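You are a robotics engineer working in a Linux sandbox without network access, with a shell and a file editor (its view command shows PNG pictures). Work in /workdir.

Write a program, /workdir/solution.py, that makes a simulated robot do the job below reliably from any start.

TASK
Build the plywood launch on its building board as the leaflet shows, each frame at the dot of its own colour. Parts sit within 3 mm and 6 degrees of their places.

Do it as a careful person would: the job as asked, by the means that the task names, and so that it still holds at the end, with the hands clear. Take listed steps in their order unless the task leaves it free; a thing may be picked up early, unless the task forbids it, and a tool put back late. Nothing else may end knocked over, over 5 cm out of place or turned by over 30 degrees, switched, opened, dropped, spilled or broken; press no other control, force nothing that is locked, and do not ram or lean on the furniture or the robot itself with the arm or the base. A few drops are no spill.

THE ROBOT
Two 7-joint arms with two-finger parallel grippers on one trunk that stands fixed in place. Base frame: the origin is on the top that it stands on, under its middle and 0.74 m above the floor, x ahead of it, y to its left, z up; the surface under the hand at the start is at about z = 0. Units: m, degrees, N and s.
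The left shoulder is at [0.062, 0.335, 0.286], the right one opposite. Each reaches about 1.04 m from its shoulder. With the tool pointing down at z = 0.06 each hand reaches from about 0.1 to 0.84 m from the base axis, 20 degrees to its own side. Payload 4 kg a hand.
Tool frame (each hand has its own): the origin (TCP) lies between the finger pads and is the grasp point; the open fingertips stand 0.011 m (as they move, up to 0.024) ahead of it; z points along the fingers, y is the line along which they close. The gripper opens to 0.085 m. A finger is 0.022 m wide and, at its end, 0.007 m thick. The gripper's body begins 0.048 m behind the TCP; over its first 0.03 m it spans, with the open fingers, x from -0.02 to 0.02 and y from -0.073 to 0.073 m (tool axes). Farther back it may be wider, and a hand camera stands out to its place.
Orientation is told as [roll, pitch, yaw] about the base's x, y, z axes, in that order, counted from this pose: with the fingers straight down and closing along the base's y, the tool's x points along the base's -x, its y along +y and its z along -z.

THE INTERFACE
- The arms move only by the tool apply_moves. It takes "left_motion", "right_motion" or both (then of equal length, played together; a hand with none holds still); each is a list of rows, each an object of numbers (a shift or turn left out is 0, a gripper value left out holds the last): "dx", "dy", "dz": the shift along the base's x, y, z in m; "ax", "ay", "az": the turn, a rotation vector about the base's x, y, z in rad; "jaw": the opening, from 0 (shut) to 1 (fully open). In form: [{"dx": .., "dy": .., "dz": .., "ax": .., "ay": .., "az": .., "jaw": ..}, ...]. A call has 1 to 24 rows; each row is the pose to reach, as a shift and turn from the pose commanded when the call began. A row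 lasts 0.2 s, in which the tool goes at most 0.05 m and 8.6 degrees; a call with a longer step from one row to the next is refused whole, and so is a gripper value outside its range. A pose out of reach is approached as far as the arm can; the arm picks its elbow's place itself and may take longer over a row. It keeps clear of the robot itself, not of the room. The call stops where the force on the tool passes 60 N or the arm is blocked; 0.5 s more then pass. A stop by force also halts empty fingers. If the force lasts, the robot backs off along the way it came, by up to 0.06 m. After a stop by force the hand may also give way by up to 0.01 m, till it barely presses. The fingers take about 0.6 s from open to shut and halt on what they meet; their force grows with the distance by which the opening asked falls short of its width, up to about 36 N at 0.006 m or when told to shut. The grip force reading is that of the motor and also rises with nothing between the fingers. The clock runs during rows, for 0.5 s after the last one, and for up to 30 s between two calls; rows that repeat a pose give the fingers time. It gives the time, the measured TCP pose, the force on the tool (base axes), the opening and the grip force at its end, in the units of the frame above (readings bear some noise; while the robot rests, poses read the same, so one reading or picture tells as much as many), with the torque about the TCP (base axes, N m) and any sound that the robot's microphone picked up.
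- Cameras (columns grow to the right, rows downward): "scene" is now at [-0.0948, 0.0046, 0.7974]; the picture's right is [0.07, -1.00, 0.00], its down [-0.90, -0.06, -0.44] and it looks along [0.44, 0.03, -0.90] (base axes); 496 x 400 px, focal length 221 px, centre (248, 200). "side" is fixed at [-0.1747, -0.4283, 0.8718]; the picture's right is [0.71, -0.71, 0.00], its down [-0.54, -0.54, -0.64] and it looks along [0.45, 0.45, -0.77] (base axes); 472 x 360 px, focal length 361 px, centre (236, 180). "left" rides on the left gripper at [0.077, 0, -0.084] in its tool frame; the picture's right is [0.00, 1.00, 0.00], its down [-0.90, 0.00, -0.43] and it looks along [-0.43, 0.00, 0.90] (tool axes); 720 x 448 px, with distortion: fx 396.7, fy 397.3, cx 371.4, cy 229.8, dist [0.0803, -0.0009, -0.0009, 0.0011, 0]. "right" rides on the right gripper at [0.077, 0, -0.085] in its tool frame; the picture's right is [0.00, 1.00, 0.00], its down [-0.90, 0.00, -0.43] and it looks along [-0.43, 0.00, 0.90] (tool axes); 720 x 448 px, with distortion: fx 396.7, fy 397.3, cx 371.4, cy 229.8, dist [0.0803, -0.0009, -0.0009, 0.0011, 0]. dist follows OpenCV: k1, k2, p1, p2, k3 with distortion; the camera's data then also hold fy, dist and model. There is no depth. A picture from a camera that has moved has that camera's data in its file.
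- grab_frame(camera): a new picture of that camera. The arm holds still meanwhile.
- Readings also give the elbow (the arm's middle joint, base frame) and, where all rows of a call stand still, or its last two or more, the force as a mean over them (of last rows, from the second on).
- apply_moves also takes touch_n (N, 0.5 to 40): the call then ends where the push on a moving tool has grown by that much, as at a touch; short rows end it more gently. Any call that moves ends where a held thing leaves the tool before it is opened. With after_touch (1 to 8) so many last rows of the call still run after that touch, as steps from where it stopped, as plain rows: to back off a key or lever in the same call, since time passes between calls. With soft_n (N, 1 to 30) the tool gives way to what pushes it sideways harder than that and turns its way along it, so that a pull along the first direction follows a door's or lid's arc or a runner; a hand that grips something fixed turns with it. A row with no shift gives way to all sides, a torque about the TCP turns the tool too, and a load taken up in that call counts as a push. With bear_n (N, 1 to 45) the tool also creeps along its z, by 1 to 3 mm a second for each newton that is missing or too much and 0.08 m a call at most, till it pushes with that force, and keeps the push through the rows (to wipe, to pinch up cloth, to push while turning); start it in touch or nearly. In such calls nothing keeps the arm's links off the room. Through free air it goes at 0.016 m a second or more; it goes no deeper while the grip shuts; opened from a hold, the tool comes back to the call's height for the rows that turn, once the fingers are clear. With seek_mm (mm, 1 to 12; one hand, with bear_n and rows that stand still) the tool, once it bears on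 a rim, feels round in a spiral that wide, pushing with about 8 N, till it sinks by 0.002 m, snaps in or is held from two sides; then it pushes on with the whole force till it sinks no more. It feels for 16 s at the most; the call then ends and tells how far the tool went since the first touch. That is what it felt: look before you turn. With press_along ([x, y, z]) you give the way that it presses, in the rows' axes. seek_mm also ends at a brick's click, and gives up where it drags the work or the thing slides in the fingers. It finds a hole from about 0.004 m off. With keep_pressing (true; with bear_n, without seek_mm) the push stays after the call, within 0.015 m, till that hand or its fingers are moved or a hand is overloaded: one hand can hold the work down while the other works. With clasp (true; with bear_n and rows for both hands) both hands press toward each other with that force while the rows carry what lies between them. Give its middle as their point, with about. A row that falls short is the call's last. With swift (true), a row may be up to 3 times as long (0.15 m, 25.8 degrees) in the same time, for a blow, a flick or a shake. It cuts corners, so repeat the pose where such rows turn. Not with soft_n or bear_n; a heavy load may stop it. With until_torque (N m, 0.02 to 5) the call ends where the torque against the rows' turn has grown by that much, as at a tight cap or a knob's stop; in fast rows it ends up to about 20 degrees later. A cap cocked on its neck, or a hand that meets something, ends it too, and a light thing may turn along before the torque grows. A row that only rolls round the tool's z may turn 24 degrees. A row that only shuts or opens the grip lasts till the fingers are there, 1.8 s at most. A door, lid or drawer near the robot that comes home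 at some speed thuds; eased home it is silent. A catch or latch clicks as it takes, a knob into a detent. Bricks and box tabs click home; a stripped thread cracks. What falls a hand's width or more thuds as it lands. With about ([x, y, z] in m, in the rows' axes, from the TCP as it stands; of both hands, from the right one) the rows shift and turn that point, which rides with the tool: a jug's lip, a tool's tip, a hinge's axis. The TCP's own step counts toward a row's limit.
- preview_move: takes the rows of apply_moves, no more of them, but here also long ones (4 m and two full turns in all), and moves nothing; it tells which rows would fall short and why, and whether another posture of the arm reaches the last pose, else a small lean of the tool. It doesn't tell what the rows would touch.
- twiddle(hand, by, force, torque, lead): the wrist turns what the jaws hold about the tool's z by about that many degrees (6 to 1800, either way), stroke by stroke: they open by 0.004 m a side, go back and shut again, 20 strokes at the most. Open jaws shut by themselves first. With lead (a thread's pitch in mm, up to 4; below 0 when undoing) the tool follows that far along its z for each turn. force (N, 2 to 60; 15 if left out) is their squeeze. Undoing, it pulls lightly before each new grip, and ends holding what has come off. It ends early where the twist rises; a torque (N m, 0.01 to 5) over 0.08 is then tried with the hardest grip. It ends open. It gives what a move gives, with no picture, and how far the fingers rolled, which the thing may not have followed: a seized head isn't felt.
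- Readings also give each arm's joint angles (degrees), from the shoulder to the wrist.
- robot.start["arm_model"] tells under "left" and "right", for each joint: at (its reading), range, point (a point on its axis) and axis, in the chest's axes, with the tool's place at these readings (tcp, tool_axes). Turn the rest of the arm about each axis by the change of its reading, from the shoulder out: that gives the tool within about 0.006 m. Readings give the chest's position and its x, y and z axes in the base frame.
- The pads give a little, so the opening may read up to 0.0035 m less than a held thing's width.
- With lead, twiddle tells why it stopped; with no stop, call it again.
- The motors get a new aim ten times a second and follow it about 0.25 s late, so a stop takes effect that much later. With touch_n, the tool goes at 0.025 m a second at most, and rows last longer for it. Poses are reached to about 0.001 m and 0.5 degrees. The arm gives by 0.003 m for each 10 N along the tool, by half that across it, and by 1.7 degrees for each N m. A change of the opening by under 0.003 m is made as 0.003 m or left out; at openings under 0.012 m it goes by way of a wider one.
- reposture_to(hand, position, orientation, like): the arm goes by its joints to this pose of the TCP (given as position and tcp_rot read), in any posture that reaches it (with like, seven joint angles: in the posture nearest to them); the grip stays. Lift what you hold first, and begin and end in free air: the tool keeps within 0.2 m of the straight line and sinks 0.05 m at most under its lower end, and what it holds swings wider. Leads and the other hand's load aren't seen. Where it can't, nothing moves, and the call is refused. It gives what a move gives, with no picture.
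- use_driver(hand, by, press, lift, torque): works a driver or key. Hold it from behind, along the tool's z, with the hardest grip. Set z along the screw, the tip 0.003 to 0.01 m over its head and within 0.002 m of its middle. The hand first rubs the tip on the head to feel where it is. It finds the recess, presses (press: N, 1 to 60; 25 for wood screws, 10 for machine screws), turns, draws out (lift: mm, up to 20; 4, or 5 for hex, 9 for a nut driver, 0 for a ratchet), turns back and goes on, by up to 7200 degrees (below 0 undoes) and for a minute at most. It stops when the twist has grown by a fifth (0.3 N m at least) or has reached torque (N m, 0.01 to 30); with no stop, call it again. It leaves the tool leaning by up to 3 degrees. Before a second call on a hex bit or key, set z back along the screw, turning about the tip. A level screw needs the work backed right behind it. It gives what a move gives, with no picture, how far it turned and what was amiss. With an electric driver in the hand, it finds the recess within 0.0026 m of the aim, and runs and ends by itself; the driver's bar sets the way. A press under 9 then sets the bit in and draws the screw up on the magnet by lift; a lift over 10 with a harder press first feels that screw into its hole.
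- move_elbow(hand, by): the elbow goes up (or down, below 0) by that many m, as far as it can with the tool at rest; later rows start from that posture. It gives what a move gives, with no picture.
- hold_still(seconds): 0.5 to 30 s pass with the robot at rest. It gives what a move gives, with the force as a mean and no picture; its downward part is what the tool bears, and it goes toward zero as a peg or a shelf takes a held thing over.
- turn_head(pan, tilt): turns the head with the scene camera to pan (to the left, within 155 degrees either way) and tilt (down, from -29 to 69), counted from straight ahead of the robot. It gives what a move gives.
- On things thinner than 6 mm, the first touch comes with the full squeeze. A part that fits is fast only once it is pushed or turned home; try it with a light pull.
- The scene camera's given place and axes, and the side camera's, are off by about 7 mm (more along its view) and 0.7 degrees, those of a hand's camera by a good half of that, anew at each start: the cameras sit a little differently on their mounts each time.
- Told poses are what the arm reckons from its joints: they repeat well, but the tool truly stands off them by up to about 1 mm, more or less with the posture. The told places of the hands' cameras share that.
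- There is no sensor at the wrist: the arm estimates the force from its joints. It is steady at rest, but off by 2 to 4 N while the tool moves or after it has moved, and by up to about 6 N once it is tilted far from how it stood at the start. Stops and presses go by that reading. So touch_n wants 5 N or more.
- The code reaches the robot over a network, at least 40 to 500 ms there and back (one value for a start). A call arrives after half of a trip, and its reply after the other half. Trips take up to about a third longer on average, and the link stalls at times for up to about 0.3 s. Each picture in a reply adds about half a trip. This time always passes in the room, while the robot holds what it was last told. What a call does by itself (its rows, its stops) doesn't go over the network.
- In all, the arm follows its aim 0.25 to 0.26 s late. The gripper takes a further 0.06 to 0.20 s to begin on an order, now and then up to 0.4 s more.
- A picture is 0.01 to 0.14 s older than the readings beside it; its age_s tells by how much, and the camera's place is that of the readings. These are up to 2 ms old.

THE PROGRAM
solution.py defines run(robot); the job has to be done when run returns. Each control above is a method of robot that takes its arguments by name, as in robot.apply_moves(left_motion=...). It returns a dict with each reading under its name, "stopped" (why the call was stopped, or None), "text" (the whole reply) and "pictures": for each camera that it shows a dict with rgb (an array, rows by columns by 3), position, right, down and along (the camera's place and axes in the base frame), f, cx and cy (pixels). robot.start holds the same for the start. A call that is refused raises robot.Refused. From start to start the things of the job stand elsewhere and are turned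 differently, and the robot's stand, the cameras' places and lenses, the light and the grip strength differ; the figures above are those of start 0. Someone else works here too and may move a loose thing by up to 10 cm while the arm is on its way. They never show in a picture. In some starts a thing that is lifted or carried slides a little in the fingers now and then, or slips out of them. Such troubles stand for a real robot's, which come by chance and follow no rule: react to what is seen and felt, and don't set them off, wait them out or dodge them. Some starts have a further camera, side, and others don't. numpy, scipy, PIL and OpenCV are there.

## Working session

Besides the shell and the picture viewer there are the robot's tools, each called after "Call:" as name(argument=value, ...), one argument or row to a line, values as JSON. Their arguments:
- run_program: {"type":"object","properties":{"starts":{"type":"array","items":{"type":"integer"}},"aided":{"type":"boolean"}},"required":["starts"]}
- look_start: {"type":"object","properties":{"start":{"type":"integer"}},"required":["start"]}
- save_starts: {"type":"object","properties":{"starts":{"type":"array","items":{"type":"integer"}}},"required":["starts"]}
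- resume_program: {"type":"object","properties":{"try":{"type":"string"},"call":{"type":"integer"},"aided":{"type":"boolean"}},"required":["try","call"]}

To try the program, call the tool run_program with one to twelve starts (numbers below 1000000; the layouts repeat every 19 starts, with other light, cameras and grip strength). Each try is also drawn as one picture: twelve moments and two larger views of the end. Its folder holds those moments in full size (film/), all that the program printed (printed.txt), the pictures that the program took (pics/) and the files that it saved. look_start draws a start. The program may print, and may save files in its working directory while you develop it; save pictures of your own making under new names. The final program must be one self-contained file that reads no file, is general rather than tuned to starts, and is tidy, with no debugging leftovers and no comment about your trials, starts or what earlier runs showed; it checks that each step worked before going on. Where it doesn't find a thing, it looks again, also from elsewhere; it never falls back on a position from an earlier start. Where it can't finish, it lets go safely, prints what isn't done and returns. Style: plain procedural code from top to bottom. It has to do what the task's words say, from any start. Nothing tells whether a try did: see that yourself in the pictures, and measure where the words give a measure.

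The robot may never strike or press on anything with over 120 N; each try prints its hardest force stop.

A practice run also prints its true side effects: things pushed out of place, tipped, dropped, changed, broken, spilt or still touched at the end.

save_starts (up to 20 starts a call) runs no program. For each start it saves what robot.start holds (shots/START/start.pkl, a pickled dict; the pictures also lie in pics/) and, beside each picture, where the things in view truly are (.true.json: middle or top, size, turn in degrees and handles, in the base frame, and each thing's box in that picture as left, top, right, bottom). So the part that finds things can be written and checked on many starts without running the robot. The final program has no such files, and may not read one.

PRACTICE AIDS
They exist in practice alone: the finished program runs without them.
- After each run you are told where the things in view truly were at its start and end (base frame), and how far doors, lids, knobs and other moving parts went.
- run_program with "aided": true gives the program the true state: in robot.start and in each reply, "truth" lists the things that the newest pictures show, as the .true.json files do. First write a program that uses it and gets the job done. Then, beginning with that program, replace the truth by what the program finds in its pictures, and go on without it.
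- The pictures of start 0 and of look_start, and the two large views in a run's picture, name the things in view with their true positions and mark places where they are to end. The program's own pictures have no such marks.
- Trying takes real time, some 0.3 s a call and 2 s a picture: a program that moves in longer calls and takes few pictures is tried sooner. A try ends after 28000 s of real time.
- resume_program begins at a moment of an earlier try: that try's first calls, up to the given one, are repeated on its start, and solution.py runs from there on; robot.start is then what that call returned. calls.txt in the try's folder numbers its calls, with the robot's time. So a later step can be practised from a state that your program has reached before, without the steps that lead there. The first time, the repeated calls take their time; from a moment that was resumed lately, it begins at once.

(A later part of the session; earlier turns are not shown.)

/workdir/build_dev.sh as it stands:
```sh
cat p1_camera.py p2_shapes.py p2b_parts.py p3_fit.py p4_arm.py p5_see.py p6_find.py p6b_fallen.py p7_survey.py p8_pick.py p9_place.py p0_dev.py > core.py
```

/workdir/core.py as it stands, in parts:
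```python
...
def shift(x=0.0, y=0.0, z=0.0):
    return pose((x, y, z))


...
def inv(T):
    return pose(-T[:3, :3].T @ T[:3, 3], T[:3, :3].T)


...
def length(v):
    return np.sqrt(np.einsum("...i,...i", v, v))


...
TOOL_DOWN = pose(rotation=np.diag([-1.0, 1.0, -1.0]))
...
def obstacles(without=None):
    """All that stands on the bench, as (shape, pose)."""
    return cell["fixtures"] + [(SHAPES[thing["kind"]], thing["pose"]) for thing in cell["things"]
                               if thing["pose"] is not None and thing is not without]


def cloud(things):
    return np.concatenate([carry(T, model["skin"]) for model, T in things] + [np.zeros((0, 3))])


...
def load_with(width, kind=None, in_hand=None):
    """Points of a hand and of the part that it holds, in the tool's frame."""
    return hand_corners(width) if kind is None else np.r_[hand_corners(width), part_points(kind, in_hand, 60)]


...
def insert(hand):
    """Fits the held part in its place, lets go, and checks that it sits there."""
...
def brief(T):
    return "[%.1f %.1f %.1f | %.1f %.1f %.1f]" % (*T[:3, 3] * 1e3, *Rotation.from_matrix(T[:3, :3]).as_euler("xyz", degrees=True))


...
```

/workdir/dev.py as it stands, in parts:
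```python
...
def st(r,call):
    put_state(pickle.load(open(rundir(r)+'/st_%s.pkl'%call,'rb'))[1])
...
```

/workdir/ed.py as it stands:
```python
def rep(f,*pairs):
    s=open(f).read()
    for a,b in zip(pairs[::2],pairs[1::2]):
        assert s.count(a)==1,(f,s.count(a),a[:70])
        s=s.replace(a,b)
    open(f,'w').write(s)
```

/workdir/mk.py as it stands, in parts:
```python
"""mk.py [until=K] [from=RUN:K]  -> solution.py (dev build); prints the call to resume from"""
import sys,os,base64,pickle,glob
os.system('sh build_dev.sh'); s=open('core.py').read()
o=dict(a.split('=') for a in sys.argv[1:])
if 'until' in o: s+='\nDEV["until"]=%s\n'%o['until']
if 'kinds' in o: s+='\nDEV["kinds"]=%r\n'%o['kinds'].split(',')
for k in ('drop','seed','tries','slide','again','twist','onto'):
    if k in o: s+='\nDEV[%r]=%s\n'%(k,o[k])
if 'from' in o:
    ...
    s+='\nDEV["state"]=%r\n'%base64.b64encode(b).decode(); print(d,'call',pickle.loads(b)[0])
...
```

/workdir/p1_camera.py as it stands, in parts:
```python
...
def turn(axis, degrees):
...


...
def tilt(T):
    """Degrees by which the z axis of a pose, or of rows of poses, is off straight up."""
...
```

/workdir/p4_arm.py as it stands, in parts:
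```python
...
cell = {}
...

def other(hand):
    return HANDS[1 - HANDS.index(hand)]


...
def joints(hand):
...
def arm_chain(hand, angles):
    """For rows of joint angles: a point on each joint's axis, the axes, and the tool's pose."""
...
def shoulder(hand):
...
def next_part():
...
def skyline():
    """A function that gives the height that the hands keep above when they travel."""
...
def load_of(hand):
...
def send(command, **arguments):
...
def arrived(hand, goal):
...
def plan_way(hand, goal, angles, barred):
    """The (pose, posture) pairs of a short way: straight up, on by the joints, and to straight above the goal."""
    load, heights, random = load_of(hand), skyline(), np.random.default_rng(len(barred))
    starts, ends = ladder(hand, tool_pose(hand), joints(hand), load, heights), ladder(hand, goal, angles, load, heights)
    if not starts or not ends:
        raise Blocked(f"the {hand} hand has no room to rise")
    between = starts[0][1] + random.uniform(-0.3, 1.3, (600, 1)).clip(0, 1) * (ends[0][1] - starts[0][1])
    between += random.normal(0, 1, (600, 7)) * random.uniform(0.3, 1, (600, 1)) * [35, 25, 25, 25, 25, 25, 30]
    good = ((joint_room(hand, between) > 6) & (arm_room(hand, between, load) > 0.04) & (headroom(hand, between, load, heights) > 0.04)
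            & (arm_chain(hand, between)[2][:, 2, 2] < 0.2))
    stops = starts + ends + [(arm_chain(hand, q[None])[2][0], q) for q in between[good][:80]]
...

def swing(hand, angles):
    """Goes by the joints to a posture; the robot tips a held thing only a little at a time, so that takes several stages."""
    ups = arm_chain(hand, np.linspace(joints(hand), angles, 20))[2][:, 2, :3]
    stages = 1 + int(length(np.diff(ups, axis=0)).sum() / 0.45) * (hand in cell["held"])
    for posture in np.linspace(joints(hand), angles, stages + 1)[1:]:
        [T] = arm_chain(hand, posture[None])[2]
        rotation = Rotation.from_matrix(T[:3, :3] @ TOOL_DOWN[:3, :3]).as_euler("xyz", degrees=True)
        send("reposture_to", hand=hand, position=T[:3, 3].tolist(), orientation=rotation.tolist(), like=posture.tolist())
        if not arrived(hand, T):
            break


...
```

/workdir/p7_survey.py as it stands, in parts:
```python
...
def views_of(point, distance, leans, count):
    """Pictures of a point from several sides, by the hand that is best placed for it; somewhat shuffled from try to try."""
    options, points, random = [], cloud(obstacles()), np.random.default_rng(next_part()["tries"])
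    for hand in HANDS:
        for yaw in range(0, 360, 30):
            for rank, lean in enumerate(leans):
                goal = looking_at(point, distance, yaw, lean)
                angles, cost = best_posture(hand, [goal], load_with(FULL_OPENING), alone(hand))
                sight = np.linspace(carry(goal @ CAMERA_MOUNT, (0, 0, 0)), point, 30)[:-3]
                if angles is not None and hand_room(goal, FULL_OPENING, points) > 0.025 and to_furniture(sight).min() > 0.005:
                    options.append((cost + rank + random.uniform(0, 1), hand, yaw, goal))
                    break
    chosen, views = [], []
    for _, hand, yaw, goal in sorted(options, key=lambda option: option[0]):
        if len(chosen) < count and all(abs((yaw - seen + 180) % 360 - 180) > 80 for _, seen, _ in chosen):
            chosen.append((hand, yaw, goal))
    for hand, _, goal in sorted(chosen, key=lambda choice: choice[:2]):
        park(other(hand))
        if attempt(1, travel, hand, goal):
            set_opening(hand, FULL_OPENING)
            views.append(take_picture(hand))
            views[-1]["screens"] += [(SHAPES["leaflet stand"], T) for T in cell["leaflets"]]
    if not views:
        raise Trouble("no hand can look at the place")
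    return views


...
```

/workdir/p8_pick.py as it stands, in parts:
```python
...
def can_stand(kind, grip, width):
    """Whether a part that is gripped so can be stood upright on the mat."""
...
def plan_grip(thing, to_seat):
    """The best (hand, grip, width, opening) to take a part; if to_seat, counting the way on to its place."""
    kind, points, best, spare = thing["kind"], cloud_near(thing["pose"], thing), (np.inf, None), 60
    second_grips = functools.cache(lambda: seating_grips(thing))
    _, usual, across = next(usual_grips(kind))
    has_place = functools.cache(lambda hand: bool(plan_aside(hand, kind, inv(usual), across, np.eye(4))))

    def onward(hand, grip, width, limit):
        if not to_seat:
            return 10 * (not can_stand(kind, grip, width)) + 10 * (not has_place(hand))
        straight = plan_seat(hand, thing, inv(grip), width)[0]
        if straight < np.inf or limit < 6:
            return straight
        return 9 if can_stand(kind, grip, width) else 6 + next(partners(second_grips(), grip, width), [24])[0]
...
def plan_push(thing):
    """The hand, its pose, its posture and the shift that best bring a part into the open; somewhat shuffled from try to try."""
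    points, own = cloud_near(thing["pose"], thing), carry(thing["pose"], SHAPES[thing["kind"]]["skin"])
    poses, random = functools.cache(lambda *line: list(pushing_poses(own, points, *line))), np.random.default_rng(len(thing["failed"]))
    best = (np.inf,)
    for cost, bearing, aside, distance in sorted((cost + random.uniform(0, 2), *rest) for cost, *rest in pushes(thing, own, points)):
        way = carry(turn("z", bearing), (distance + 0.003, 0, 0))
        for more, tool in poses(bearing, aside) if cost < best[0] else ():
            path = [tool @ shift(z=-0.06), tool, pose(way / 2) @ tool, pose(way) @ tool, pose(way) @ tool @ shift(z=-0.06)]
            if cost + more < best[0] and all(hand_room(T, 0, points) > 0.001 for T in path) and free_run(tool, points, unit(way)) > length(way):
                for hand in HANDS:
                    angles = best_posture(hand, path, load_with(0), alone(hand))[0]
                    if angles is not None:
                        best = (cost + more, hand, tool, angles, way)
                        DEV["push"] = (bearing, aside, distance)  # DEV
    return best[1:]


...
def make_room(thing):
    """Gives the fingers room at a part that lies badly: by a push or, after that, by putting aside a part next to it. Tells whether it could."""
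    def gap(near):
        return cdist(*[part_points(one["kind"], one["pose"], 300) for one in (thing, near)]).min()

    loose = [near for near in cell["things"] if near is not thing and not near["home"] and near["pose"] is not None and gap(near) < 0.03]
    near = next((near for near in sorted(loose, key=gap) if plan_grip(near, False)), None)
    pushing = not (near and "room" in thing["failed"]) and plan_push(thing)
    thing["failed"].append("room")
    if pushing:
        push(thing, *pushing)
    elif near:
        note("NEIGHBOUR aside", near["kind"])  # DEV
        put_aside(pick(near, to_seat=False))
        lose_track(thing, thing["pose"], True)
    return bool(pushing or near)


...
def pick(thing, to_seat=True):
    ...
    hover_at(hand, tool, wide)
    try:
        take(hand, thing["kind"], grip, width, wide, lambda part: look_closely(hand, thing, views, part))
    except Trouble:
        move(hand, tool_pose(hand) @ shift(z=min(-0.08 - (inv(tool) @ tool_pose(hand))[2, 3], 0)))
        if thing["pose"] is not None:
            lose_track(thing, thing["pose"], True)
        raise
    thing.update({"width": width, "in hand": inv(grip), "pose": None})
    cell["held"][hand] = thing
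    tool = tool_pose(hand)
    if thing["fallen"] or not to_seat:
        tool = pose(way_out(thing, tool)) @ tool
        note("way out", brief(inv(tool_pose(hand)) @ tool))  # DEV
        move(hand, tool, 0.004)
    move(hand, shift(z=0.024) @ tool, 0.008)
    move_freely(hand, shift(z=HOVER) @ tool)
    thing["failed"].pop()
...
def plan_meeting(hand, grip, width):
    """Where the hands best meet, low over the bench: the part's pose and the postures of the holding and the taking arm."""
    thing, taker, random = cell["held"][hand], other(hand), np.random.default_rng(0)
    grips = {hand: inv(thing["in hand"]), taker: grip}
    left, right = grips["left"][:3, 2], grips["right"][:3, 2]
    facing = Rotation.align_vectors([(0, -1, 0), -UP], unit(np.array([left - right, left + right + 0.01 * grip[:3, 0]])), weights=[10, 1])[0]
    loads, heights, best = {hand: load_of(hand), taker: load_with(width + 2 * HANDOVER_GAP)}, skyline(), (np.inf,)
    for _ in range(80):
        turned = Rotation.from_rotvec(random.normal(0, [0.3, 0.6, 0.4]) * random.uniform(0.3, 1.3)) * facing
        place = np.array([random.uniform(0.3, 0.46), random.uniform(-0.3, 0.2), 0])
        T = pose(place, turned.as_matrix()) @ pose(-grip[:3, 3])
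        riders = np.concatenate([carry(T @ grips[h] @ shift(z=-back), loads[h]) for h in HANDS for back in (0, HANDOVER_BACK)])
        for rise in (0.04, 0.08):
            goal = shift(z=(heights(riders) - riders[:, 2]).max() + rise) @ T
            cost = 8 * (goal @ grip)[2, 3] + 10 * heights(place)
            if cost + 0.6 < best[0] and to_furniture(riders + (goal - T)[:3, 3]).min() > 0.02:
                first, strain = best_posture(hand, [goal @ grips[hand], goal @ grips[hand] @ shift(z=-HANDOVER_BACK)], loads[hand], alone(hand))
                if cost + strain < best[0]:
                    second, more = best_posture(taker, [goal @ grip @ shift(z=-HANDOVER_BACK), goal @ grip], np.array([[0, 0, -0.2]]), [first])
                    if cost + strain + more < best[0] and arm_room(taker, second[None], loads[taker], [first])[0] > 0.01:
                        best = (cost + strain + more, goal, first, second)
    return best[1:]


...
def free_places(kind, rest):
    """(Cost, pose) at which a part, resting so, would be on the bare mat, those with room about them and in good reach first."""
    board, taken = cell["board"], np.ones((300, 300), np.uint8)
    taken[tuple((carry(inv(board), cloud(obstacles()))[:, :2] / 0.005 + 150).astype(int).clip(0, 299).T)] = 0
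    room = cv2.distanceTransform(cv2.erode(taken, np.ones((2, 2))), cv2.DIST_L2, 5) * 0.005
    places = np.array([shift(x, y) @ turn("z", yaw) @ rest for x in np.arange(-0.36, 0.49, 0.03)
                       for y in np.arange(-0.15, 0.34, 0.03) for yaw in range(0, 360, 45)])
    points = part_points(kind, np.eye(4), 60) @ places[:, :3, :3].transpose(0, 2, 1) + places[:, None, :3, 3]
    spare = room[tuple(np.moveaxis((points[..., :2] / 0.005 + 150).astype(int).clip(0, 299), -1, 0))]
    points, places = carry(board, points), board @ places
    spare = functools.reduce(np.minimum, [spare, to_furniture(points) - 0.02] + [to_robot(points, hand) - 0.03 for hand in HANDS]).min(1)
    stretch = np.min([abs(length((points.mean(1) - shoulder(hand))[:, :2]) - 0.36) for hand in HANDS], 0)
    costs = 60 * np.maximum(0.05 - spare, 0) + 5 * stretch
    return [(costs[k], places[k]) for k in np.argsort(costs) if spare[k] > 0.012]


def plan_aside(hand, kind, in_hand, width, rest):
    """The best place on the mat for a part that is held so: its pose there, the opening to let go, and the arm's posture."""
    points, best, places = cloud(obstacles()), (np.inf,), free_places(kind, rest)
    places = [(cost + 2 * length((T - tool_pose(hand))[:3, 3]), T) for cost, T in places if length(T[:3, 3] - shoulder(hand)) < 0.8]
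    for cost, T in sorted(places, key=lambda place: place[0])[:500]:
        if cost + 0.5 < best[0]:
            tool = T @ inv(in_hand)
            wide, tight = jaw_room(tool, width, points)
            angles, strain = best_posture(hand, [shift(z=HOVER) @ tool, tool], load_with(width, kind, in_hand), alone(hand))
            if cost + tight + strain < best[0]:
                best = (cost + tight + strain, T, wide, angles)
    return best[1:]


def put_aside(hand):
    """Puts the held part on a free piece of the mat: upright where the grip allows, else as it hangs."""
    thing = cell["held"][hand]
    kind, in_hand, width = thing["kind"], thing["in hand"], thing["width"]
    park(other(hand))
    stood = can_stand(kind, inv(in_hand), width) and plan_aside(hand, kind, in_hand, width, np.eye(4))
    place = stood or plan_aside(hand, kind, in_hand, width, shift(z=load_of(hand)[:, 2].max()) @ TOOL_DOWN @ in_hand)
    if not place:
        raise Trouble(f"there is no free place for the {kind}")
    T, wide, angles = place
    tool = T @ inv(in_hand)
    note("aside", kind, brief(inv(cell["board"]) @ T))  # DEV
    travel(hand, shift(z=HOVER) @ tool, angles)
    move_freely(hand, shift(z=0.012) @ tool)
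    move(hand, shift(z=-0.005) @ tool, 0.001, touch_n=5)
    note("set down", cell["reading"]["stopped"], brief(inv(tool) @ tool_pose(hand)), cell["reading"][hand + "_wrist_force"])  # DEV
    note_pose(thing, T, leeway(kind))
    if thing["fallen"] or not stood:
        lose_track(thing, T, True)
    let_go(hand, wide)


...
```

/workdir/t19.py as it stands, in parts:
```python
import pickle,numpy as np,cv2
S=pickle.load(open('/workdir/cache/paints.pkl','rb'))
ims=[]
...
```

```bash
cd /workdir && cat > /tmp/e.py <<'EOF'
import sys; sys.path.insert(0,'/workdir')
from ed import rep
rep('p4_arm.py',
'''def other(hand):
''','''def chance(salt=0):
    """Random numbers that differ from each try at a part to the next."""
    return np.random.default_rng([sum(thing["tries"] for thing in cell["things"]), salt])


def other(hand):
''',
'skyline(), np.random.default_rng(len(barred))','skyline(), chance(len(barred))',
'''def swing(hand, angles):
    """Goes by the joints to a posture; the robot tips a held thing only a little at a time, so that takes several stages."""
    ups = arm_chain(hand, np.linspace(joints(hand), angles, 20))[2][:, 2, :3]
    stages = 1 + int(length(np.diff(ups, axis=0)).sum() / 0.45) * (hand in cell["held"])
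    for posture in np.linspace(joints(hand), angles, stages + 1)[1:]:
        [T] = arm_chain(hand, posture[None])[2]
        rotation = Rotation.from_matrix(T[:3, :3] @ TOOL_DOWN[:3, :3]).as_euler("xyz", degrees=True)
        send("reposture_to", hand=hand, position=T[:3, 3].tolist(), orientation=rotation.tolist(), like=posture.tolist())
        if not arrived(hand, T):
            break
''','''def swing(hand, angles, finer=1):
    """Goes by the joints to a posture: in stages, as the robot tips a held thing only a little at a time; in finer ones if it refuses."""
    ups = arm_chain(hand, np.linspace(joints(hand), angles, 20))[2][:, 2, :3]
    stages = 1 + int(length(np.diff(ups, axis=0)).sum() / 0.45) * (hand in cell["held"])
    for posture in np.linspace(joints(hand), angles, finer * stages + 1)[1:]:
        [T] = arm_chain(hand, posture[None])[2]
        rotation = Rotation.from_matrix(T[:3, :3] @ TOOL_DOWN[:3, :3]).as_euler("xyz", degrees=True)
        try:
            send("reposture_to", hand=hand, position=T[:3, 3].tolist(), orientation=rotation.tolist(), like=posture.tolist())
        except Blocked:
            if finer > 1:
                raise
            return swing(hand, angles, 3)
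        if not arrived(hand, T):
            return
''')
rep('p7_survey.py','np.random.default_rng(next_part()["tries"])','chance()')
rep('p8_pick.py','np.random.default_rng(len(thing["failed"]))','chance()',
'other(hand), np.random.default_rng(0)','other(hand), chance()')
EOF
python3 /tmp/e.py; sh build_dev.sh; grep -n "default_rng" p[1-9]*.py
cat > t34.py <<'EOF'
from dev import *
st('028_start180',759)
print({h:t['kind'] for h,t in cell['held'].items()})
for t in cell['things']:
    print(t['kind'],t['home'],None if t['pose'] is None else brief(inv(cell['board'])@t['pose']), t['failed'])
hand='right'; th=cell['held'][hand]
print(brief(inv(th['in hand'])@TOOL_DOWN), can_stand(th['kind'],inv(th['in hand']),th['width']))
for rest in (np.eye(4), shift(z=load_of(hand)[:, 2].max()) @ TOOL_DOWN @ th['in hand']):
    fp=free_places(th['kind'],rest)
    print(len(fp))
    for c,T in fp[:12]: print('%.2f'%c,brief(inv(cell['board'])@T), '%.2f'%length(T[:3,3]-shoulder(hand)))
print(brief(cell['board']), shoulder('right'))
EOF
OMP_NUM_THREADS=1 python3 t34.py
```

```text
p4_arm.py:31:    return np.random.default_rng([sum(thing["tries"] for thing in cell["things"]), salt])
p6b_fallen.py:78:    model, random, points, outlines = SHAPES[kind], np.random.default_rng(0), [], []
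p6b_fallen.py:116:    random, model, points = np.random.default_rng(len(views)), SHAPES[kind], probes(kind)[0]
p8_pick.py:51:    order = np.argsort(costs + leans / 30 + (costs > 2) * np.random.default_rng(0).uniform(0, shuffle, len(costs)))
p8_pick.py:329:    points = points + np.random.default_rng(0).uniform(-1.5, 1.5, points.shape) * MM
{'right': 'stringer'}
keel True [138.0 0.2 12.1 | 0.4 0.0 -0.1] []
red frame True [-0.5 0.2 12.1 | 0.0 -0.4 -179.7] []
orange frame False [-218.6 337.7 62.0 | -180.0 -0.0 45.1] []
yellow frame True [100.0 -0.1 11.7 | -0.0 0.1 0.2] []
green frame False [107.9 -117.8 2.7 | -0.5 36.2 -60.1] ['room', 'room']
blue frame False [-200.4 124.9 2.8 | 0.1 -0.1 -179.9] []
purple frame False [-148.5 -4.8 3.3 | 0.1 0.1 -179.5] []
saddle False [-196.6 214.3 -0.9 | -0.0 0.0 88.8] []
saddle False [-54.4 200.4 -0.9 | 0.0 -0.1 163.9] []
stringer False None []
stringer False [-300.0 210.0 0.0 | 0.0 0.0 90.0] []
aft deck False [411.4 88.9 0.4 | 0.0 -0.6 -9.2] []
fore deck False [440.3 282.1 1.2 | 0.0 0.3 26.9] []
funnel False [-33.1 108.9 -0.3 | 0.0 0.0 89.8] []
wheelhouse False [278.4 132.2 -0.4 | 0.1 -0.1 -96.4] []
roof False [352.8 -90.8 -0.5 | -0.0 0.0 -124.5] []
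bollard False [446.9 -22.8 -0.2 | 0.0 0.0 89.8] []
bollard False [36.9 -76.1 -0.0 | 0.0 -0.1 89.8] []
mast False [-15.0 190.1 3.7 | 0.1 0.0 89.8] []
[-0.0 -21.4 10.0 | 90.0 0.0 0.0] False
138
0.00 [-360.0 180.0 0.0 | 0.0 0.0 90.0] 0.91
0.01 [-360.0 180.0 0.0 | 0.0 0.0 -90.0] 0.91
0.12 [-360.0 210.0 0.0 | 0.0 0.0 -90.0] 0.92
0.13 [-360.0 150.0 0.0 | 0.0 0.0 90.0] 0.90
0.13 [-360.0 210.0 0.0 | 0.0 0.0 90.0] 0.92
0.14 [-360.0 150.0 0.0 | 0.0 0.0 -90.0] 0.90
0.25 [-360.0 240.0 0.0 | 0.0 0.0 -90.0] 0.93
0.25 [-360.0 120.0 0.0 | 0.0 0.0 90.0] 0.89
0.26 [-360.0 120.0 0.0 | 0.0 0.0 -90.0] 0.89
0.26 [-360.0 240.0 0.0 | 0.0 0.0 90.0] 0.93
0.37 [-360.0 90.0 0.0 | 0.0 0.0 90.0] 0.89
0.38 [-360.0 90.0 0.0 | 0.0 0.0 -90.0] 0.89
99
0.01 [-370.0 180.0 2.7 | -90.0 0.0 -90.0] 0.92
0.12 [-370.0 210.0 2.7 | -90.0 0.0 -90.0] 0.93
0.14 [-370.0 150.0 2.7 | -90.0 0.0 -90.0] 0.91
0.25 [-370.0 240.0 2.7 | -90.0 0.0 -90.0] 0.94
0.26 [-370.0 120.0 2.7 | -90.0 0.0 -90.0] 0.90
0.30 [-350.0 180.0 2.7 | -90.0 0.0 90.0] 0.90
0.38 [-370.0 90.0 2.7 | -90.0 0.0 -90.0] 0.90
0.38 [-370.0 270.0 2.7 | -90.0 0.0 -90.0] 0.96
0.43 [-350.0 150.0 2.7 | -90.0 0.0 90.0] 0.89
0.43 [-350.0 210.0 2.7 | -90.0 0.0 90.0] 0.91
0.49 [-370.0 60.0 2.7 | -90.0 0.0 -90.0] 0.89
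0.52 [-370.0 300.0 2.7 | -90.0 0.0 -90.0] 0.97
[188.5 154.4 0.0 | -0.0 -0.0 -89.8] [ 0.060132 -0.329976  0.1576  ]
```

```bash
cd /workdir && cat > /tmp/e.py <<'EOF'
import sys; sys.path.insert(0,'/workdir')
from ed import rep
rep('p8_pick.py',
'''plan_aside(hand, kind, inv(usual), across, np.eye(4))''','''plan_aside(hand, kind, inv(usual), across)''',
'''    places = np.array([shift(x, y) @ turn("z", yaw) @ rest for x in np.arange(-0.36, 0.49, 0.03)
                       for y in np.arange(-0.15, 0.34, 0.03) for yaw in range(0, 360, 45)])
''','''    places = shift(*chance().uniform(0, 0.03, 2)) @ np.array([shift(x, y) @ turn("z", yaw) @ rest for x in np.arange(-0.39, 0.5, 0.03)
                                                              for y in np.arange(-0.18, 0.32, 0.03) for yaw in range(0, 360, 45)])
''',
'''def plan_aside(hand, kind, in_hand, width, rest):
    """The best place on the mat for a part that is held so: its pose there, the opening to let go, and the arm's posture."""
    points, best, places = cloud(obstacles()), (np.inf,), free_places(kind, rest)
''','''def best_place(hand, kind, in_hand, width, places):
    """The best of the places for a part that is held so: its pose there, the opening to let go, and the arm's posture."""
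    points, best = cloud(obstacles()), (np.inf,)
''',
'''def put_aside(hand):
    """Puts the held part on a free piece of the mat: upright where the grip allows, else as it hangs."""
''','''def plan_aside(hand, kind, in_hand, width):
    """The best place on the mat for a part that is held so: upright where the grip allows, else as it hangs."""
    hanging = shift(z=load_with(width, kind, in_hand)[:, 2].max()) @ TOOL_DOWN @ in_hand
    stood = can_stand(kind, inv(in_hand), width) and best_place(hand, kind, in_hand, width, free_places(kind, np.eye(4)))
    return stood or best_place(hand, kind, in_hand, width, free_places(kind, hanging))


def can_put_aside(thing):
    """Whether a hand can take a part and has a free place for it."""
    choice = plan_grip(thing, False)
    return bool(choice and plan_aside(choice[0], thing["kind"], inv(choice[1]), choice[2]))


def put_aside(hand):
    """Puts the held part on a free piece of the mat or, if there is none, back where it lay."""
''',
'''    stood = can_stand(kind, inv(in_hand), width) and plan_aside(hand, kind, in_hand, width, np.eye(4))
    place = stood or plan_aside(hand, kind, in_hand, width, shift(z=load_of(hand)[:, 2].max()) @ TOOL_DOWN @ in_hand)
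''','''    place = plan_aside(hand, kind, in_hand, width) or best_place(hand, kind, in_hand, width, [(0, thing["taken from"])])
''',
'''    if thing["fallen"] or not stood:
''','''    if thing["fallen"] or tilt(T) > 0.1 or not can_stand(kind, inv(in_hand), width):
''',
'''    near = next((near for near in sorted(loose, key=gap) if plan_grip(near, False)), None)
''','''    near = next(filter(can_put_aside, sorted(loose, key=gap)), None)
''',
'''    thing.update({"width": width, "in hand": inv(grip), "pose": None})
''','''    thing.update({"width": width, "in hand": inv(grip), "taken from": thing["pose"], "pose": None})
''')
EOF
python3 /tmp/e.py; sh build_dev.sh; grep -n "next kit\|\"tape\"\|def tilt" -A3 p2b_parts.py p1_camera.py | cut -c1-220
cat > t34.py <<'EOF'
from dev import *
import time
st('028_start180',759)
hand='right'; th=cell['held'][hand]
for k in range(5):
    cell['things'][4]['tries']+=1; t0=time.time()
    p=plan_aside(hand,th['kind'],th['in hand'],th['width'])
    print(p and brief(inv(cell['board'])@p[0]), '%.1f s'%(time.time()-t0))
EOF
OMP_NUM_THREADS=1 python3 t34.py
```

```text
p2b_parts.py:70:    "next kit": shape([prism([box(553, 760, -52, 142)], 0, 15), prism([box(600, 642, 55, 135)], 0, 70),
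p2b_parts.py-71-                       prism([box(566, 658, -50, -14)], 0, 45), prism([box(590, 760, 170, 205)], 0, 20)], 6),
p2b_parts.py:72:    "tape": shape([prism([box(532, 548, y, y + 85)], 0, 0.2) for y in range(-360, 490, 85)], 3),
p2b_parts.py-73-    "keel": keel_shape(),
p2b_parts.py-74-    **{colour + " frame": frame_shape(colour) for colour in STATIONS},
p2b_parts.py-75-    "saddle": shape([along_x([mirrored([(0, 14), (2.25, 14), (2.25, 2), (4.25, 0), (11.8, 0), (11.8, 22)])], -19.9, 19.9),
--
p1_camera.py:73:def tilt(T):
p1_camera.py-74-    """Degrees by which the z axis of a pose, or of rows of poses, is off straight up."""
p1_camera.py-75-    return np.degrees(np.arccos(np.clip(T[..., 2, 2], -1, 1)))
p1_camera.py-76-
[434.5 165.4 2.7 | -90.0 0.0 0.0] 0.9 s
[437.4 175.8 2.7 | -90.0 0.0 180.0] 1.0 s
[461.4 181.7 2.7 | -90.0 0.0 180.0] 1.0 s
[457.6 175.8 2.7 | -90.0 0.0 180.0] 1.0 s
() 1.2 s
```

View /workdir/start0/pics/000_scene.png

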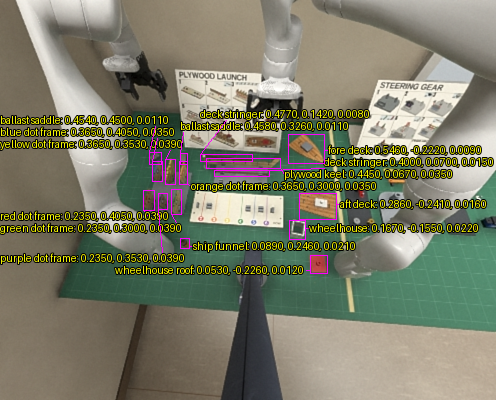

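```bash
cd /workdir && mkdir -p old/c12 && cp p*.py old/c12/ && python3 mk.py drop=0.3 onto=0.6 tries=9 seed=3 && python3 -m pyflakes solution.py 2>/dev/null | head
```

```text
(no output)
```

Call:
run_program(
  starts=[180,190,192,195,197,201,203,206],
)

```text
start 180: the program ran to its end; ended at 3516 s after 1355 calls; force stops 0; side effects: none; picture: runs/030_start180/film.png
truly, at the start (base frame, m): plywood keel middle [0.395, 0.017, 0.035], turned -90.0 degrees; red dot frame middle [0.185, 0.355, 0.039], turned -90.0 degrees; orange dot frame middle [0.315, 0.25, 0.035], turned -90.0 degrees; yellow dot frame middle [0.315, 0.303, 0.039], turned -90.0 degrees; green dot frame middle [0.185, 0.25, 0.039], turned -90.0 degrees; blue dot frame middle [0.315, 0.355, 0.035], turned -90.0 degrees; purple dot frame middle [0.185, 0.303, 0.039], turned -90.0 degrees; ballast saddle middle [0.39, 0.209, 0.011], turned -106.0 degrees; ballast saddle middle [0.404, 0.352, 0.011], turned -1.0 degrees; deck stringer middle [0.083, 0.086, 0.008], turned 89.0 degrees; deck stringer middle [0.159, -0.088, 0.015], turned 7.0 degrees; aft deck middle [0.279, -0.256, 0.016], turned -99.0 degrees; fore deck middle [0.475, -0.285, 0.009], turned -63.0 degrees; wheelhouse middle [0.322, -0.123, 0.022], turned 174.0 degrees; wheelhouse roof middle [0.101, -0.198, 0.012], turned -35.0 degrees; ship funnel middle [0.299, 0.188, 0.021], turned -139.0 degrees
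truly, at the end (base frame, m): plywood keel middle [0.19, 0.017, 0.043], turned -90.0 degrees; red dot frame middle [0.19, 0.155, 0.046], turned -90.0 degrees; orange dot frame middle [0.006, 0.162, 0.031], turned 90.0 degrees; yellow dot frame middle [0.318, 0.299, 0.038], turned -90.0 degrees; green dot frame middle [0.19, 0.005, 0.046], turned 90.0 degrees; blue dot frame middle [0.19, -0.045, 0.043], turned 90.0 degrees; purple dot frame middle [0.19, -0.092, 0.046], turned -90.0 degrees; ballast saddle middle [0.19, 0.031, 0.045], turned -91.0 degrees; ballast saddle middle [0.19, 0.081, 0.045], turned -91.0 degrees; deck stringer middle [0.212, 0.055, 0.066], turned 90.0 degrees; deck stringer middle [0.168, 0.056, 0.066], turned -90.0 degrees; aft deck middle [0.19, 0.101, 0.09], turned -90.0 degrees; fore deck middle [0.19, -0.054, 0.083], turned -90.0 degrees; wheelhouse middle [0.19, -0.035, 0.1], turned -90.0 degrees; wheelhouse roof middle [0.19, -0.035, 0.127], turned 90.0 degrees; ship funnel middle [0.19, 0.091, 0.113], turned -172.0 degrees
the orange frame slipped out of the fingers
the left arm has no clear way
the left arm has no clear way
the right arm has no clear way
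the left arm has no clear way
the right arm has no clear way
the orange frame lay badly, so room was made about it
the left arm has no clear way
the right arm has no clear way
the right arm has no clear way
the right arm has no clear way
the right arm has no clear way
the right arm has no clear way
the right arm has no clear way
the right arm has no clear way
the right arm has no clear way
the right arm has no clear way
the right arm has no clear way
the right arm has no clear way
the right arm has no clear way
the right arm has no clear way
the blue frame slipped out of the fingers
the saddle slipped out of the fingers
the fingers met something on the way to the saddle
the aft deck slipped out of the fingers
the funnel slipped out of the fingers
the roof slipped out of the fingers
the mast slipped out of the fingers
Not fitted: orange frame, yellow frame
t 3516.4 calls 1355 real 4394

start 190: the program ran to its end; ended at 3061 s after 1175 calls; force stops 0; side effects: none; picture: runs/030_start190/film.png
truly, at the start (base frame, m): plywood keel middle [0.445, 0.067, 0.035], turned -90.0 degrees; red dot frame middle [0.235, 0.405, 0.039], turned -90.0 degrees; orange dot frame middle [0.365, 0.3, 0.035], turned -90.0 degrees; yellow dot frame middle [0.365, 0.353, 0.039], turned -90.0 degrees; green dot frame middle [0.235, 0.3, 0.039], turned -90.0 degrees; blue dot frame middle [0.365, 0.405, 0.035], turned -90.0 degrees; purple dot frame middle [0.235, 0.353, 0.039], turned -90.0 degrees; ballast saddle middle [0.458, 0.325, 0.011], turned 11.0 degrees; ballast saddle middle [0.454, 0.45, 0.011], turned 138.0 degrees; deck stringer middle [0.477, 0.142, 0.008], turned -93.0 degrees; deck stringer middle [0.4, 0.07, 0.015], turned -90.0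 degrees; aft deck middle [0.286, -0.241, 0.016], turned -97.0 degrees; fore deck middle [0.546, -0.222, 0.009], turned -135.0 degrees; wheelhouse middle [0.167, -0.155, 0.022], turned -9.0 degrees; wheelhouse roof middle [0.053, -0.226, 0.012], turned -177.0 degrees; ship funnel middle [0.089, 0.246, 0.021], turned 64.0 degrees
truly, at the end (base frame, m): plywood keel middle [0.24, 0.067, 0.043], turned -90.0 degrees; red dot frame middle [0.24, 0.205, 0.046], turned -90.0 degrees; orange dot frame middle [0.24, 0.155, 0.043], turned -90.0 degrees; yellow dot frame middle [0.24, 0.105, 0.047], turned 90.0 degrees; green dot frame middle [0.24, 0.055, 0.046], turned 91.0 degrees; blue dot frame middle [0.24, 0.005, 0.043], turned 90.0 degrees; purple dot frame middle [0.24, -0.042, 0.046], turned 90.0 degrees; ballast saddle middle [0.24, 0.081, 0.045], turned 90.0 degrees; ballast saddle middle [0.24, 0.13, 0.045], turned 90.0 degrees; deck stringer middle [0.262, 0.104, 0.066], turned 90.0 degrees; deck stringer middle [0.218, 0.104, 0.066], turned 90.0 degrees; aft deck middle [0.24, 0.151, 0.09], turned -90.0 degrees; fore deck middle [0.241, -0.004, 0.083], turned -90.0 degrees; wheelhouse middle [0.241, 0.014, 0.1], turned -90.0 degrees; wheelhouse roof middle [0.24, 0.014, 0.127], turned -90.0 degrees; ship funnel middle [0.24, 0.14, 0.113], turned 135.0 degrees
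the keel slipped out of the fingers
the orange frame slipped out of the fingers
the purple frame slipped out of the fingers
the saddle slipped out of the fingers
the aft deck slipped out of the fingers
a frame under the aft deck stands askew
the funnel slipped out of the fingers
The launch is built.
t 3060.6 calls 1175 real 2641

start 192: the program ran to its end; ended at 2158 s after 1012 calls; force stops 0; side effects: none; picture: runs/030_start192/film.png
truly, at the start (base frame, m): plywood keel middle [0.495, 0.017, 0.035], turned -90.0 degrees; red dot frame middle [0.285, 0.355, 0.039], turned -90.0 degrees; orange dot frame middle [0.415, 0.25, 0.035], turned -90.0 degrees; yellow dot frame middle [0.415, 0.303, 0.039], turned -90.0 degrees; green dot frame middle [0.285, 0.25, 0.039], turned -90.0 degrees; blue dot frame middle [0.415, 0.355, 0.035], turned -90.0 degrees; purple dot frame middle [0.285, 0.303, 0.039], turned -90.0 degrees; ballast saddle middle [0.104, 0.17, 0.011], turned 98.0 degrees; ballast saddle middle [0.507, 0.218, 0.011], turned -151.0 degrees; deck stringer middle [0.261, 0.067, 0.015], turned 23.0 degrees; deck stringer middle [0.594, -0.167, 0.008], turned -7.0 degrees; aft deck middle [0.395, -0.256, 0.016], turned -85.0 degrees; fore deck middle [0.653, -0.284, 0.009], turned 7.0 degrees; wheelhouse middle [0.17, -0.04, 0.022], turned -164.0 degrees; wheelhouse roof middle [0.163, -0.261, 0.012], turned 62.0 degrees; ship funnel middle [0.374, 0.438, 0.021], turned -44.0 degrees
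truly, at the end (base frame, m): plywood keel middle [0.29, 0.017, 0.043], turned -90.0 degrees; red dot frame middle [0.29, 0.155, 0.046], turned -90.0 degrees; orange dot frame middle [0.29, 0.105, 0.043], turned -90.0 degrees; yellow dot frame middle [0.29, 0.055, 0.047], turned -90.0 degrees; green dot frame middle [0.29, 0.005, 0.046], turned -90.0 degrees; blue dot frame middle [0.29, -0.045, 0.043], turned -90.0 degrees; purple dot frame middle [0.29, -0.092, 0.046], turned 90.0 degrees; ballast saddle middle [0.29, 0.08, 0.045], turned -89.0 degrees; ballast saddle middle [0.29, 0.029, 0.045], turned -90.0 degrees; deck stringer middle [0.312, 0.055, 0.066], turned -90.0 degrees; deck stringer middle [0.268, 0.056, 0.066], turned 90.0 degrees; aft deck middle [0.29, 0.101, 0.09], turned -89.0 degrees; fore deck middle [0.291, -0.054, 0.083], turned -90.0 degrees; wheelhouse middle [0.291, -0.035, 0.1], turned -90.0 degrees; wheelhouse roof middle [0.29, -0.035, 0.127], turned 90.0 degrees; ship funnel middle [0.29, 0.09, 0.113], turned -12.0 degrees
the orange frame slipped out of the fingers
the stringer slipped out of the fingers
the fore deck slipped out of the fingers
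the mast isn't where it was
The launch is built.
t 2158.2 calls 1012 real 1968

start 195: the program ran to its end; ended at 3234 s after 1540 calls; force stops 0; side effects: none; picture: runs/030_start195/film.png
truly, at the start (base frame, m): plywood keel middle [0.495, -0.083, 0.035], turned -90.0 degrees; red dot frame middle [0.285, 0.255, 0.039], turned -90.0 degrees; orange dot frame middle [0.415, 0.15, 0.035], turned -90.0 degrees; yellow dot frame middle [0.415, 0.203, 0.039], turned -90.0 degrees; green dot frame middle [0.285, 0.15, 0.039], turned -90.0 degrees; blue dot frame middle [0.415, 0.255, 0.035], turned -90.0 degrees; purple dot frame middle [0.285, 0.203, 0.039], turned -90.0 degrees; ballast saddle middle [0.151, -0.083, 0.011], turned -27.0 degrees; ballast saddle middle [0.47, 0.316, 0.011], turned 9.0 degrees; deck stringer middle [0.405, -0.08, 0.015], turned -90.0 degrees; deck stringer middle [0.533, -0.077, 0.008], turned 86.0 degrees; aft deck middle [0.405, -0.354, 0.016], turned -90.0 degrees; fore deck middle [0.592, -0.413, 0.009], turned -126.0 degrees; wheelhouse middle [0.304, -0.314, 0.022], turned -149.0 degrees; wheelhouse roof middle [0.241, -0.423, 0.012], turned 63.0 degrees; ship funnel middle [0.154, 0.253, 0.021], turned 47.0 degrees
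truly, at the end (base frame, m): plywood keel middle [0.29, -0.082, 0.043], turned -90.0 degrees; red dot frame middle [0.29, 0.055, 0.047], turned 88.0 degrees; orange dot frame middle [0.29, 0.005, 0.043], turned -90.0 degrees; yellow dot frame middle [0.29, -0.045, 0.047], turned -90.0 degrees; green dot frame middle [0.29, -0.095, 0.047], turned 90.0 degrees; blue dot frame middle [0.29, -0.145, 0.043], turned -91.0 degrees; purple dot frame middle [0.29, -0.191, 0.047], turned -90.0 degrees; ballast saddle middle [0.29, -0.019, 0.045], turned -90.0 degrees; ballast saddle middle [0.29, -0.069, 0.045], turned -90.0 degrees; deck stringer middle [0.268, -0.055, 0.068], turned -90.0 degrees; deck stringer middle [0.312, -0.047, 0.066], turned 90.0 degrees; aft deck middle [0.459, -0.358, 0.016], turned 90.0 degrees; fore deck middle [0.592, -0.413, 0.009], turned -126.0 degrees; wheelhouse middle [0.304, -0.314, 0.022], turned -149.0 degrees; wheelhouse roof middle [0.241, -0.423, 0.012], turned 63.0 degrees; ship funnel middle [0.154, 0.253, 0.021], turned 47.0 degrees
the yellow frame slipped out of the fingers
the green frame slipped out of the fingers
the stringer slipped out of the fingers
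the aft deck didn't go home
the aft deck slipped out of the fingers
the aft deck isn't where it was
the aft deck didn't go home
the aft deck didn't go home
the aft deck didn't go home
the aft deck didn't go home
the aft deck didn't go home
the aft deck didn't go home
Not fitted: aft deck, fore deck, funnel, wheelhouse, roof, bollard, bollard, mast
t 3234.1 calls 1540 real 3128

start 197: the program ran to its end; ended at 3166 s after 1323 calls; force stops 0; side effects: none; picture: runs/030_start197/film.png
truly, at the start (base frame, m): plywood keel middle [0.445, 0.067, 0.035], turned -90.0 degrees; red dot frame middle [0.235, 0.405, 0.039], turned -90.0 degrees; orange dot frame middle [0.365, 0.3, 0.035], turned -90.0 degrees; yellow dot frame middle [0.365, 0.353, 0.039], turned -90.0 degrees; green dot frame middle [0.235, 0.3, 0.039], turned -90.0 degrees; blue dot frame middle [0.365, 0.405, 0.035], turned -90.0 degrees; purple dot frame middle [0.235, 0.353, 0.039], turned -90.0 degrees; ballast saddle middle [0.542, 0.446, 0.011], turned -22.0 degrees; ballast saddle middle [0.473, 0.432, 0.011], turned -154.0 degrees; deck stringer middle [0.329, -0.018, 0.008], turned -89.0 degrees; deck stringer middle [0.402, 0.019, 0.014], turned 87.0 degrees; aft deck middle [0.283, -0.248, 0.016], turned 5.0 degrees; fore deck middle [0.561, -0.236, 0.009], turned -94.0 degrees; wheelhouse middle [0.41, -0.174, 0.022], turned -19.0 degrees; wheelhouse roof middle [0.063, -0.221, 0.012], turned -100.0 degrees; ship funnel middle [0.064, 0.087, 0.021], turned 163.0 degrees
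truly, at the end (base frame, m): plywood keel middle [0.24, 0.067, 0.043], turned -90.0 degrees; red dot frame middle [0.24, 0.205, 0.046], turned -90.0 degrees; orange dot frame middle [0.24, 0.155, 0.043], turned 90.0 degrees; yellow dot frame middle [0.24, 0.105, 0.047], turned -88.0 degrees; green dot frame middle [0.24, 0.055, 0.046], turned 90.0 degrees; blue dot frame middle [0.24, 0.004, 0.043], turned -91.0 degrees; purple dot frame middle [0.24, -0.042, 0.046], turned 90.0 degrees; ballast saddle middle [0.24, 0.13, 0.045], turned 90.0 degrees; ballast saddle middle [0.24, 0.081, 0.045], turned 90.0 degrees; deck stringer middle [0.262, 0.104, 0.066], turned 90.0 degrees; deck stringer middle [0.218, 0.105, 0.066], turned -90.0 degrees; aft deck middle [0.24, 0.151, 0.09], turned -90.0 degrees; fore deck middle [0.24, -0.004, 0.083], turned -90.0 degrees; wheelhouse middle [0.24, 0.014, 0.1], turned -89.0 degrees; wheelhouse roof middle [0.24, 0.015, 0.127], turned 91.0 degrees; ship funnel middle [0.239, 0.14, 0.113], turned 176.0 degrees
the orange frame slipped out of the fingers
the green frame slipped out of the fingers
the purple frame slipped out of the fingers
the saddle slipped out of the fingers
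the aft deck slipped out of the fingers
the fore deck slipped out of the fingers
the funnel slipped out of the fingers
the wheelhouse slipped out of the fingers
the bollard slipped out of the fingers
The launch is built.
t 3166.1 calls 1323 real 3033

start 201: the program ran to its end; ended at 2143 s after 1042 calls; force stops 0; side effects: none; picture: runs/030_start201/film.png
truly, at the start (base frame, m): plywood keel middle [0.495, 0.117, 0.035], turned -90.0 degrees; red dot frame middle [0.285, 0.455, 0.039], turned -90.0 degrees; orange dot frame middle [0.415, 0.35, 0.035], turned -90.0 degrees; yellow dot frame middle [0.415, 0.403, 0.039], turned -90.0 degrees; green dot frame middle [0.285, 0.35, 0.039], turned -90.0 degrees; blue dot frame middle [0.415, 0.455, 0.035], turned -90.0 degrees; purple dot frame middle [0.285, 0.403, 0.039], turned -90.0 degrees; ballast saddle middle [0.152, 0.329, 0.011], turned -90.0 degrees; ballast saddle middle [0.328, 0.537, 0.011], turned 61.0 degrees; deck stringer middle [0.251, 0.045, 0.015], turned -1.0 degrees; deck stringer middle [0.45, 0.12, 0.015], turned -90.0 degrees; aft deck middle [0.41, -0.161, 0.016], turned -6.0 degrees; fore deck middle [0.661, -0.14, 0.009], turned 158.0 degrees; wheelhouse middle [0.079, -0.172, 0.022], turned -46.0 degrees; wheelhouse roof middle [0.188, -0.104, 0.012], turned 102.0 degrees; ship funnel middle [0.14, 0.209, 0.021], turned -89.0 degrees
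truly, at the end (base frame, m): plywood keel middle [0.29, 0.117, 0.043], turned -90.0 degrees; red dot frame middle [0.29, 0.255, 0.046], turned 90.0 degrees; orange dot frame middle [0.29, 0.205, 0.043], turned -90.0 degrees; yellow dot frame middle [0.29, 0.155, 0.047], turned 90.0 degrees; green dot frame middle [0.29, 0.105, 0.046], turned 90.0 degrees; blue dot frame middle [0.29, 0.055, 0.043], turned -90.0 degrees; purple dot frame middle [0.29, 0.008, 0.046], turned 90.0 degrees; ballast saddle middle [0.29, 0.131, 0.045], turned 90.0 degrees; ballast saddle middle [0.29, 0.181, 0.045], turned 90.0 degrees; deck stringer middle [0.312, 0.155, 0.066], turned 90.0 degrees; deck stringer middle [0.268, 0.155, 0.066], turned 90.0 degrees; aft deck middle [0.29, 0.2, 0.09], turned -90.0 degrees; fore deck middle [0.291, 0.045, 0.083], turned -90.0 degrees; wheelhouse middle [0.291, 0.064, 0.1], turned -89.0 degrees; wheelhouse roof middle [0.291, 0.064, 0.127], turned 91.0 degrees; ship funnel middle [0.29, 0.19, 0.113], turned -148.0 degrees
the yellow frame slipped out of the fingers
the yellow frame lay badly, so room was made about it
the saddle slipped out of the fingers
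the saddle needs another grip
the roof slipped out of the fingers
The launch is built.
t 2142.8 calls 1042 real 2131

start 203: the program ran to its end; ended at 4909 s after 1829 calls; force stops 0; side effects: none; picture: runs/030_start203/film.png
truly, at the start (base frame, m): plywood keel middle [0.395, -0.033, 0.035], turned -90.0 degrees; red dot frame middle [0.185, 0.305, 0.039], turned -90.0 degrees; orange dot frame middle [0.315, 0.2, 0.035], turned -90.0 degrees; yellow dot frame middle [0.315, 0.253, 0.039], turned -90.0 degrees; green dot frame middle [0.185, 0.2, 0.039], turned -90.0 degrees; blue dot frame middle [0.315, 0.305, 0.035], turned -90.0 degrees; purple dot frame middle [0.185, 0.253, 0.039], turned -90.0 degrees; ballast saddle middle [0.455, 0.326, 0.011], turned 16.0 degrees; ballast saddle middle [0.22, 0.39, 0.011], turned 74.0 degrees; deck stringer middle [0.174, -0.085, 0.015], turned 159.0 degrees; deck stringer middle [0.222, 0.049, 0.015], turned 161.0 degrees; aft deck middle [0.304, -0.355, 0.016], turned -173.0 degrees; fore deck middle [0.502, -0.318, 0.009], turned -139.0 degrees; wheelhouse middle [0.18, -0.296, 0.022], turned -72.0 degrees; wheelhouse roof middle [0.032, -0.171, 0.012], turned -175.0 degrees; ship funnel middle [0.329, 0.121, 0.021], turned 96.0 degrees
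truly, at the end (base frame, m): plywood keel middle [0.19, -0.033, 0.043], turned -90.0 degrees; red dot frame middle [0.19, 0.105, 0.046], turned -89.0 degrees; orange dot frame middle [0.19, 0.055, 0.043], turned -89.0 degrees; yellow dot frame middle [0.19, 0.005, 0.047], turned 90.0 degrees; green dot frame middle [0.19, -0.045, 0.046], turned 90.0 degrees; blue dot frame middle [0.19, -0.095, 0.043], turned -91.0 degrees; purple dot frame middle [0.19, -0.142, 0.046], turned 90.0 degrees; ballast saddle middle [0.19, 0.03, 0.045], turned -90.0 degrees; ballast saddle middle [0.19, -0.021, 0.045], turned -90.0 degrees; deck stringer middle [0.168, 0.004, 0.066], turned 90.0 degrees; deck stringer middle [0.212, 0.004, 0.066], turned -90.0 degrees; aft deck middle [0.191, 0.051, 0.09], turned -90.0 degrees; fore deck middle [0.189, -0.105, 0.083], turned -90.0 degrees; wheelhouse middle [0.19, -0.086, 0.1], turned -90.0 degrees; wheelhouse roof middle [0.19, -0.086, 0.127], turned 90.0 degrees; ship funnel middle [0.191, 0.041, 0.113], turned -37.0 degrees
the keel slipped out of the fingers
the orange frame isn't where it was
no hand can get at the orange frame
the orange frame slipped out of the fingers
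the yellow frame slipped out of the fingers
the yellow frame lay badly, so room was made about it
the yellow frame lay badly, so room was made about it
the yellow frame lay badly, so room was made about it
the yellow frame lay badly, so room was made about it
the green frame slipped out of the fingers
the saddle isn't where it was
the saddle isn't where it was
the saddle isn't where it was
the saddle lay badly, so room was made about it
the aft deck slipped out of the fingers
the roof slipped out of the fingers
the bollard slipped out of the fingers
the other hand has no place to watch from
no hand can get at the mast
the mast slipped out of the fingers
the mast slipped out of the fingers
The launch is built.
t 4909.1 calls 1829 real 4299

start 206: the program ran to its end; ended at 3431 s after 1334 calls; force stops 0; side effects: none; picture: runs/030_start206/film.png
truly, at the start (base frame, m): plywood keel middle [0.495, 0.117, 0.035], turned -90.0 degrees; red dot frame middle [0.285, 0.455, 0.039], turned -90.0 degrees; orange dot frame middle [0.415, 0.35, 0.035], turned -90.0 degrees; yellow dot frame middle [0.415, 0.403, 0.039], turned -90.0 degrees; green dot frame middle [0.285, 0.35, 0.039], turned -90.0 degrees; blue dot frame middle [0.415, 0.455, 0.035], turned -90.0 degrees; purple dot frame middle [0.285, 0.403, 0.039], turned -90.0 degrees; ballast saddle middle [0.372, 0.552, 0.011], turned -154.0 degrees; ballast saddle middle [0.549, 0.53, 0.011], turned -39.0 degrees; deck stringer middle [0.323, 0.21, 0.015], turned 0.0 degrees; deck stringer middle [0.45, 0.12, 0.015], turned -90.0 degrees; aft deck middle [0.356, -0.182, 0.016], turned 26.0 degrees; fore deck middle [0.654, -0.174, 0.009], turned -166.0 degrees; wheelhouse middle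 [0.219, -0.13, 0.022], turned -107.0 degrees; wheelhouse roof middle [0.1, -0.208, 0.012], turned -105.0 degrees; deck bollard middle [0.375, -0.024, 0.009], turned -47.0 degrees
truly, at the end (base frame, m): plywood keel middle [0.29, 0.117, 0.043], turned -90.0 degrees; red dot frame middle [0.29, 0.255, 0.046], turned -90.0 degrees; orange dot frame middle [0.29, 0.205, 0.043], turned -90.0 degrees; yellow dot frame middle [0.29, 0.155, 0.047], turned -90.0 degrees; green dot frame middle [0.29, 0.105, 0.046], turned 90.0 degrees; blue dot frame middle [0.29, 0.055, 0.043], turned -90.0 degrees; purple dot frame middle [0.29, 0.007, 0.046], turned -90.0 degrees; ballast saddle middle [0.29, 0.129, 0.045], turned -90.0 degrees; ballast saddle middle [0.29, 0.18, 0.045], turned -90.0 degrees; deck stringer middle [0.268, 0.155, 0.066], turned -90.0 degrees; deck stringer middle [0.312, 0.155, 0.066], turned -90.0 degrees; aft deck middle [0.291, 0.201, 0.09], turned -90.0 degrees; fore deck middle [0.29, 0.046, 0.083], turned -90.0 degrees; wheelhouse middle [0.29, 0.064, 0.1], turned -90.0 degrees; wheelhouse roof middle [0.289, 0.064, 0.127], turned -90.0 degrees; ship funnel middle [0.291, 0.19, 0.113], turned -106.0 degrees
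the stringer slipped out of the fingers
the keel slipped out of the fingers
the keel slipped out of the fingers
the green frame slipped out of the fingers
the blue frame slipped out of the fingers
the purple frame slipped out of the fingers
the saddle slipped out of the fingers
the bollard slipped out of the fingers
the mast slipped out of the fingers
The launch is built.
t 3430.4 calls 1334 real 3003
```

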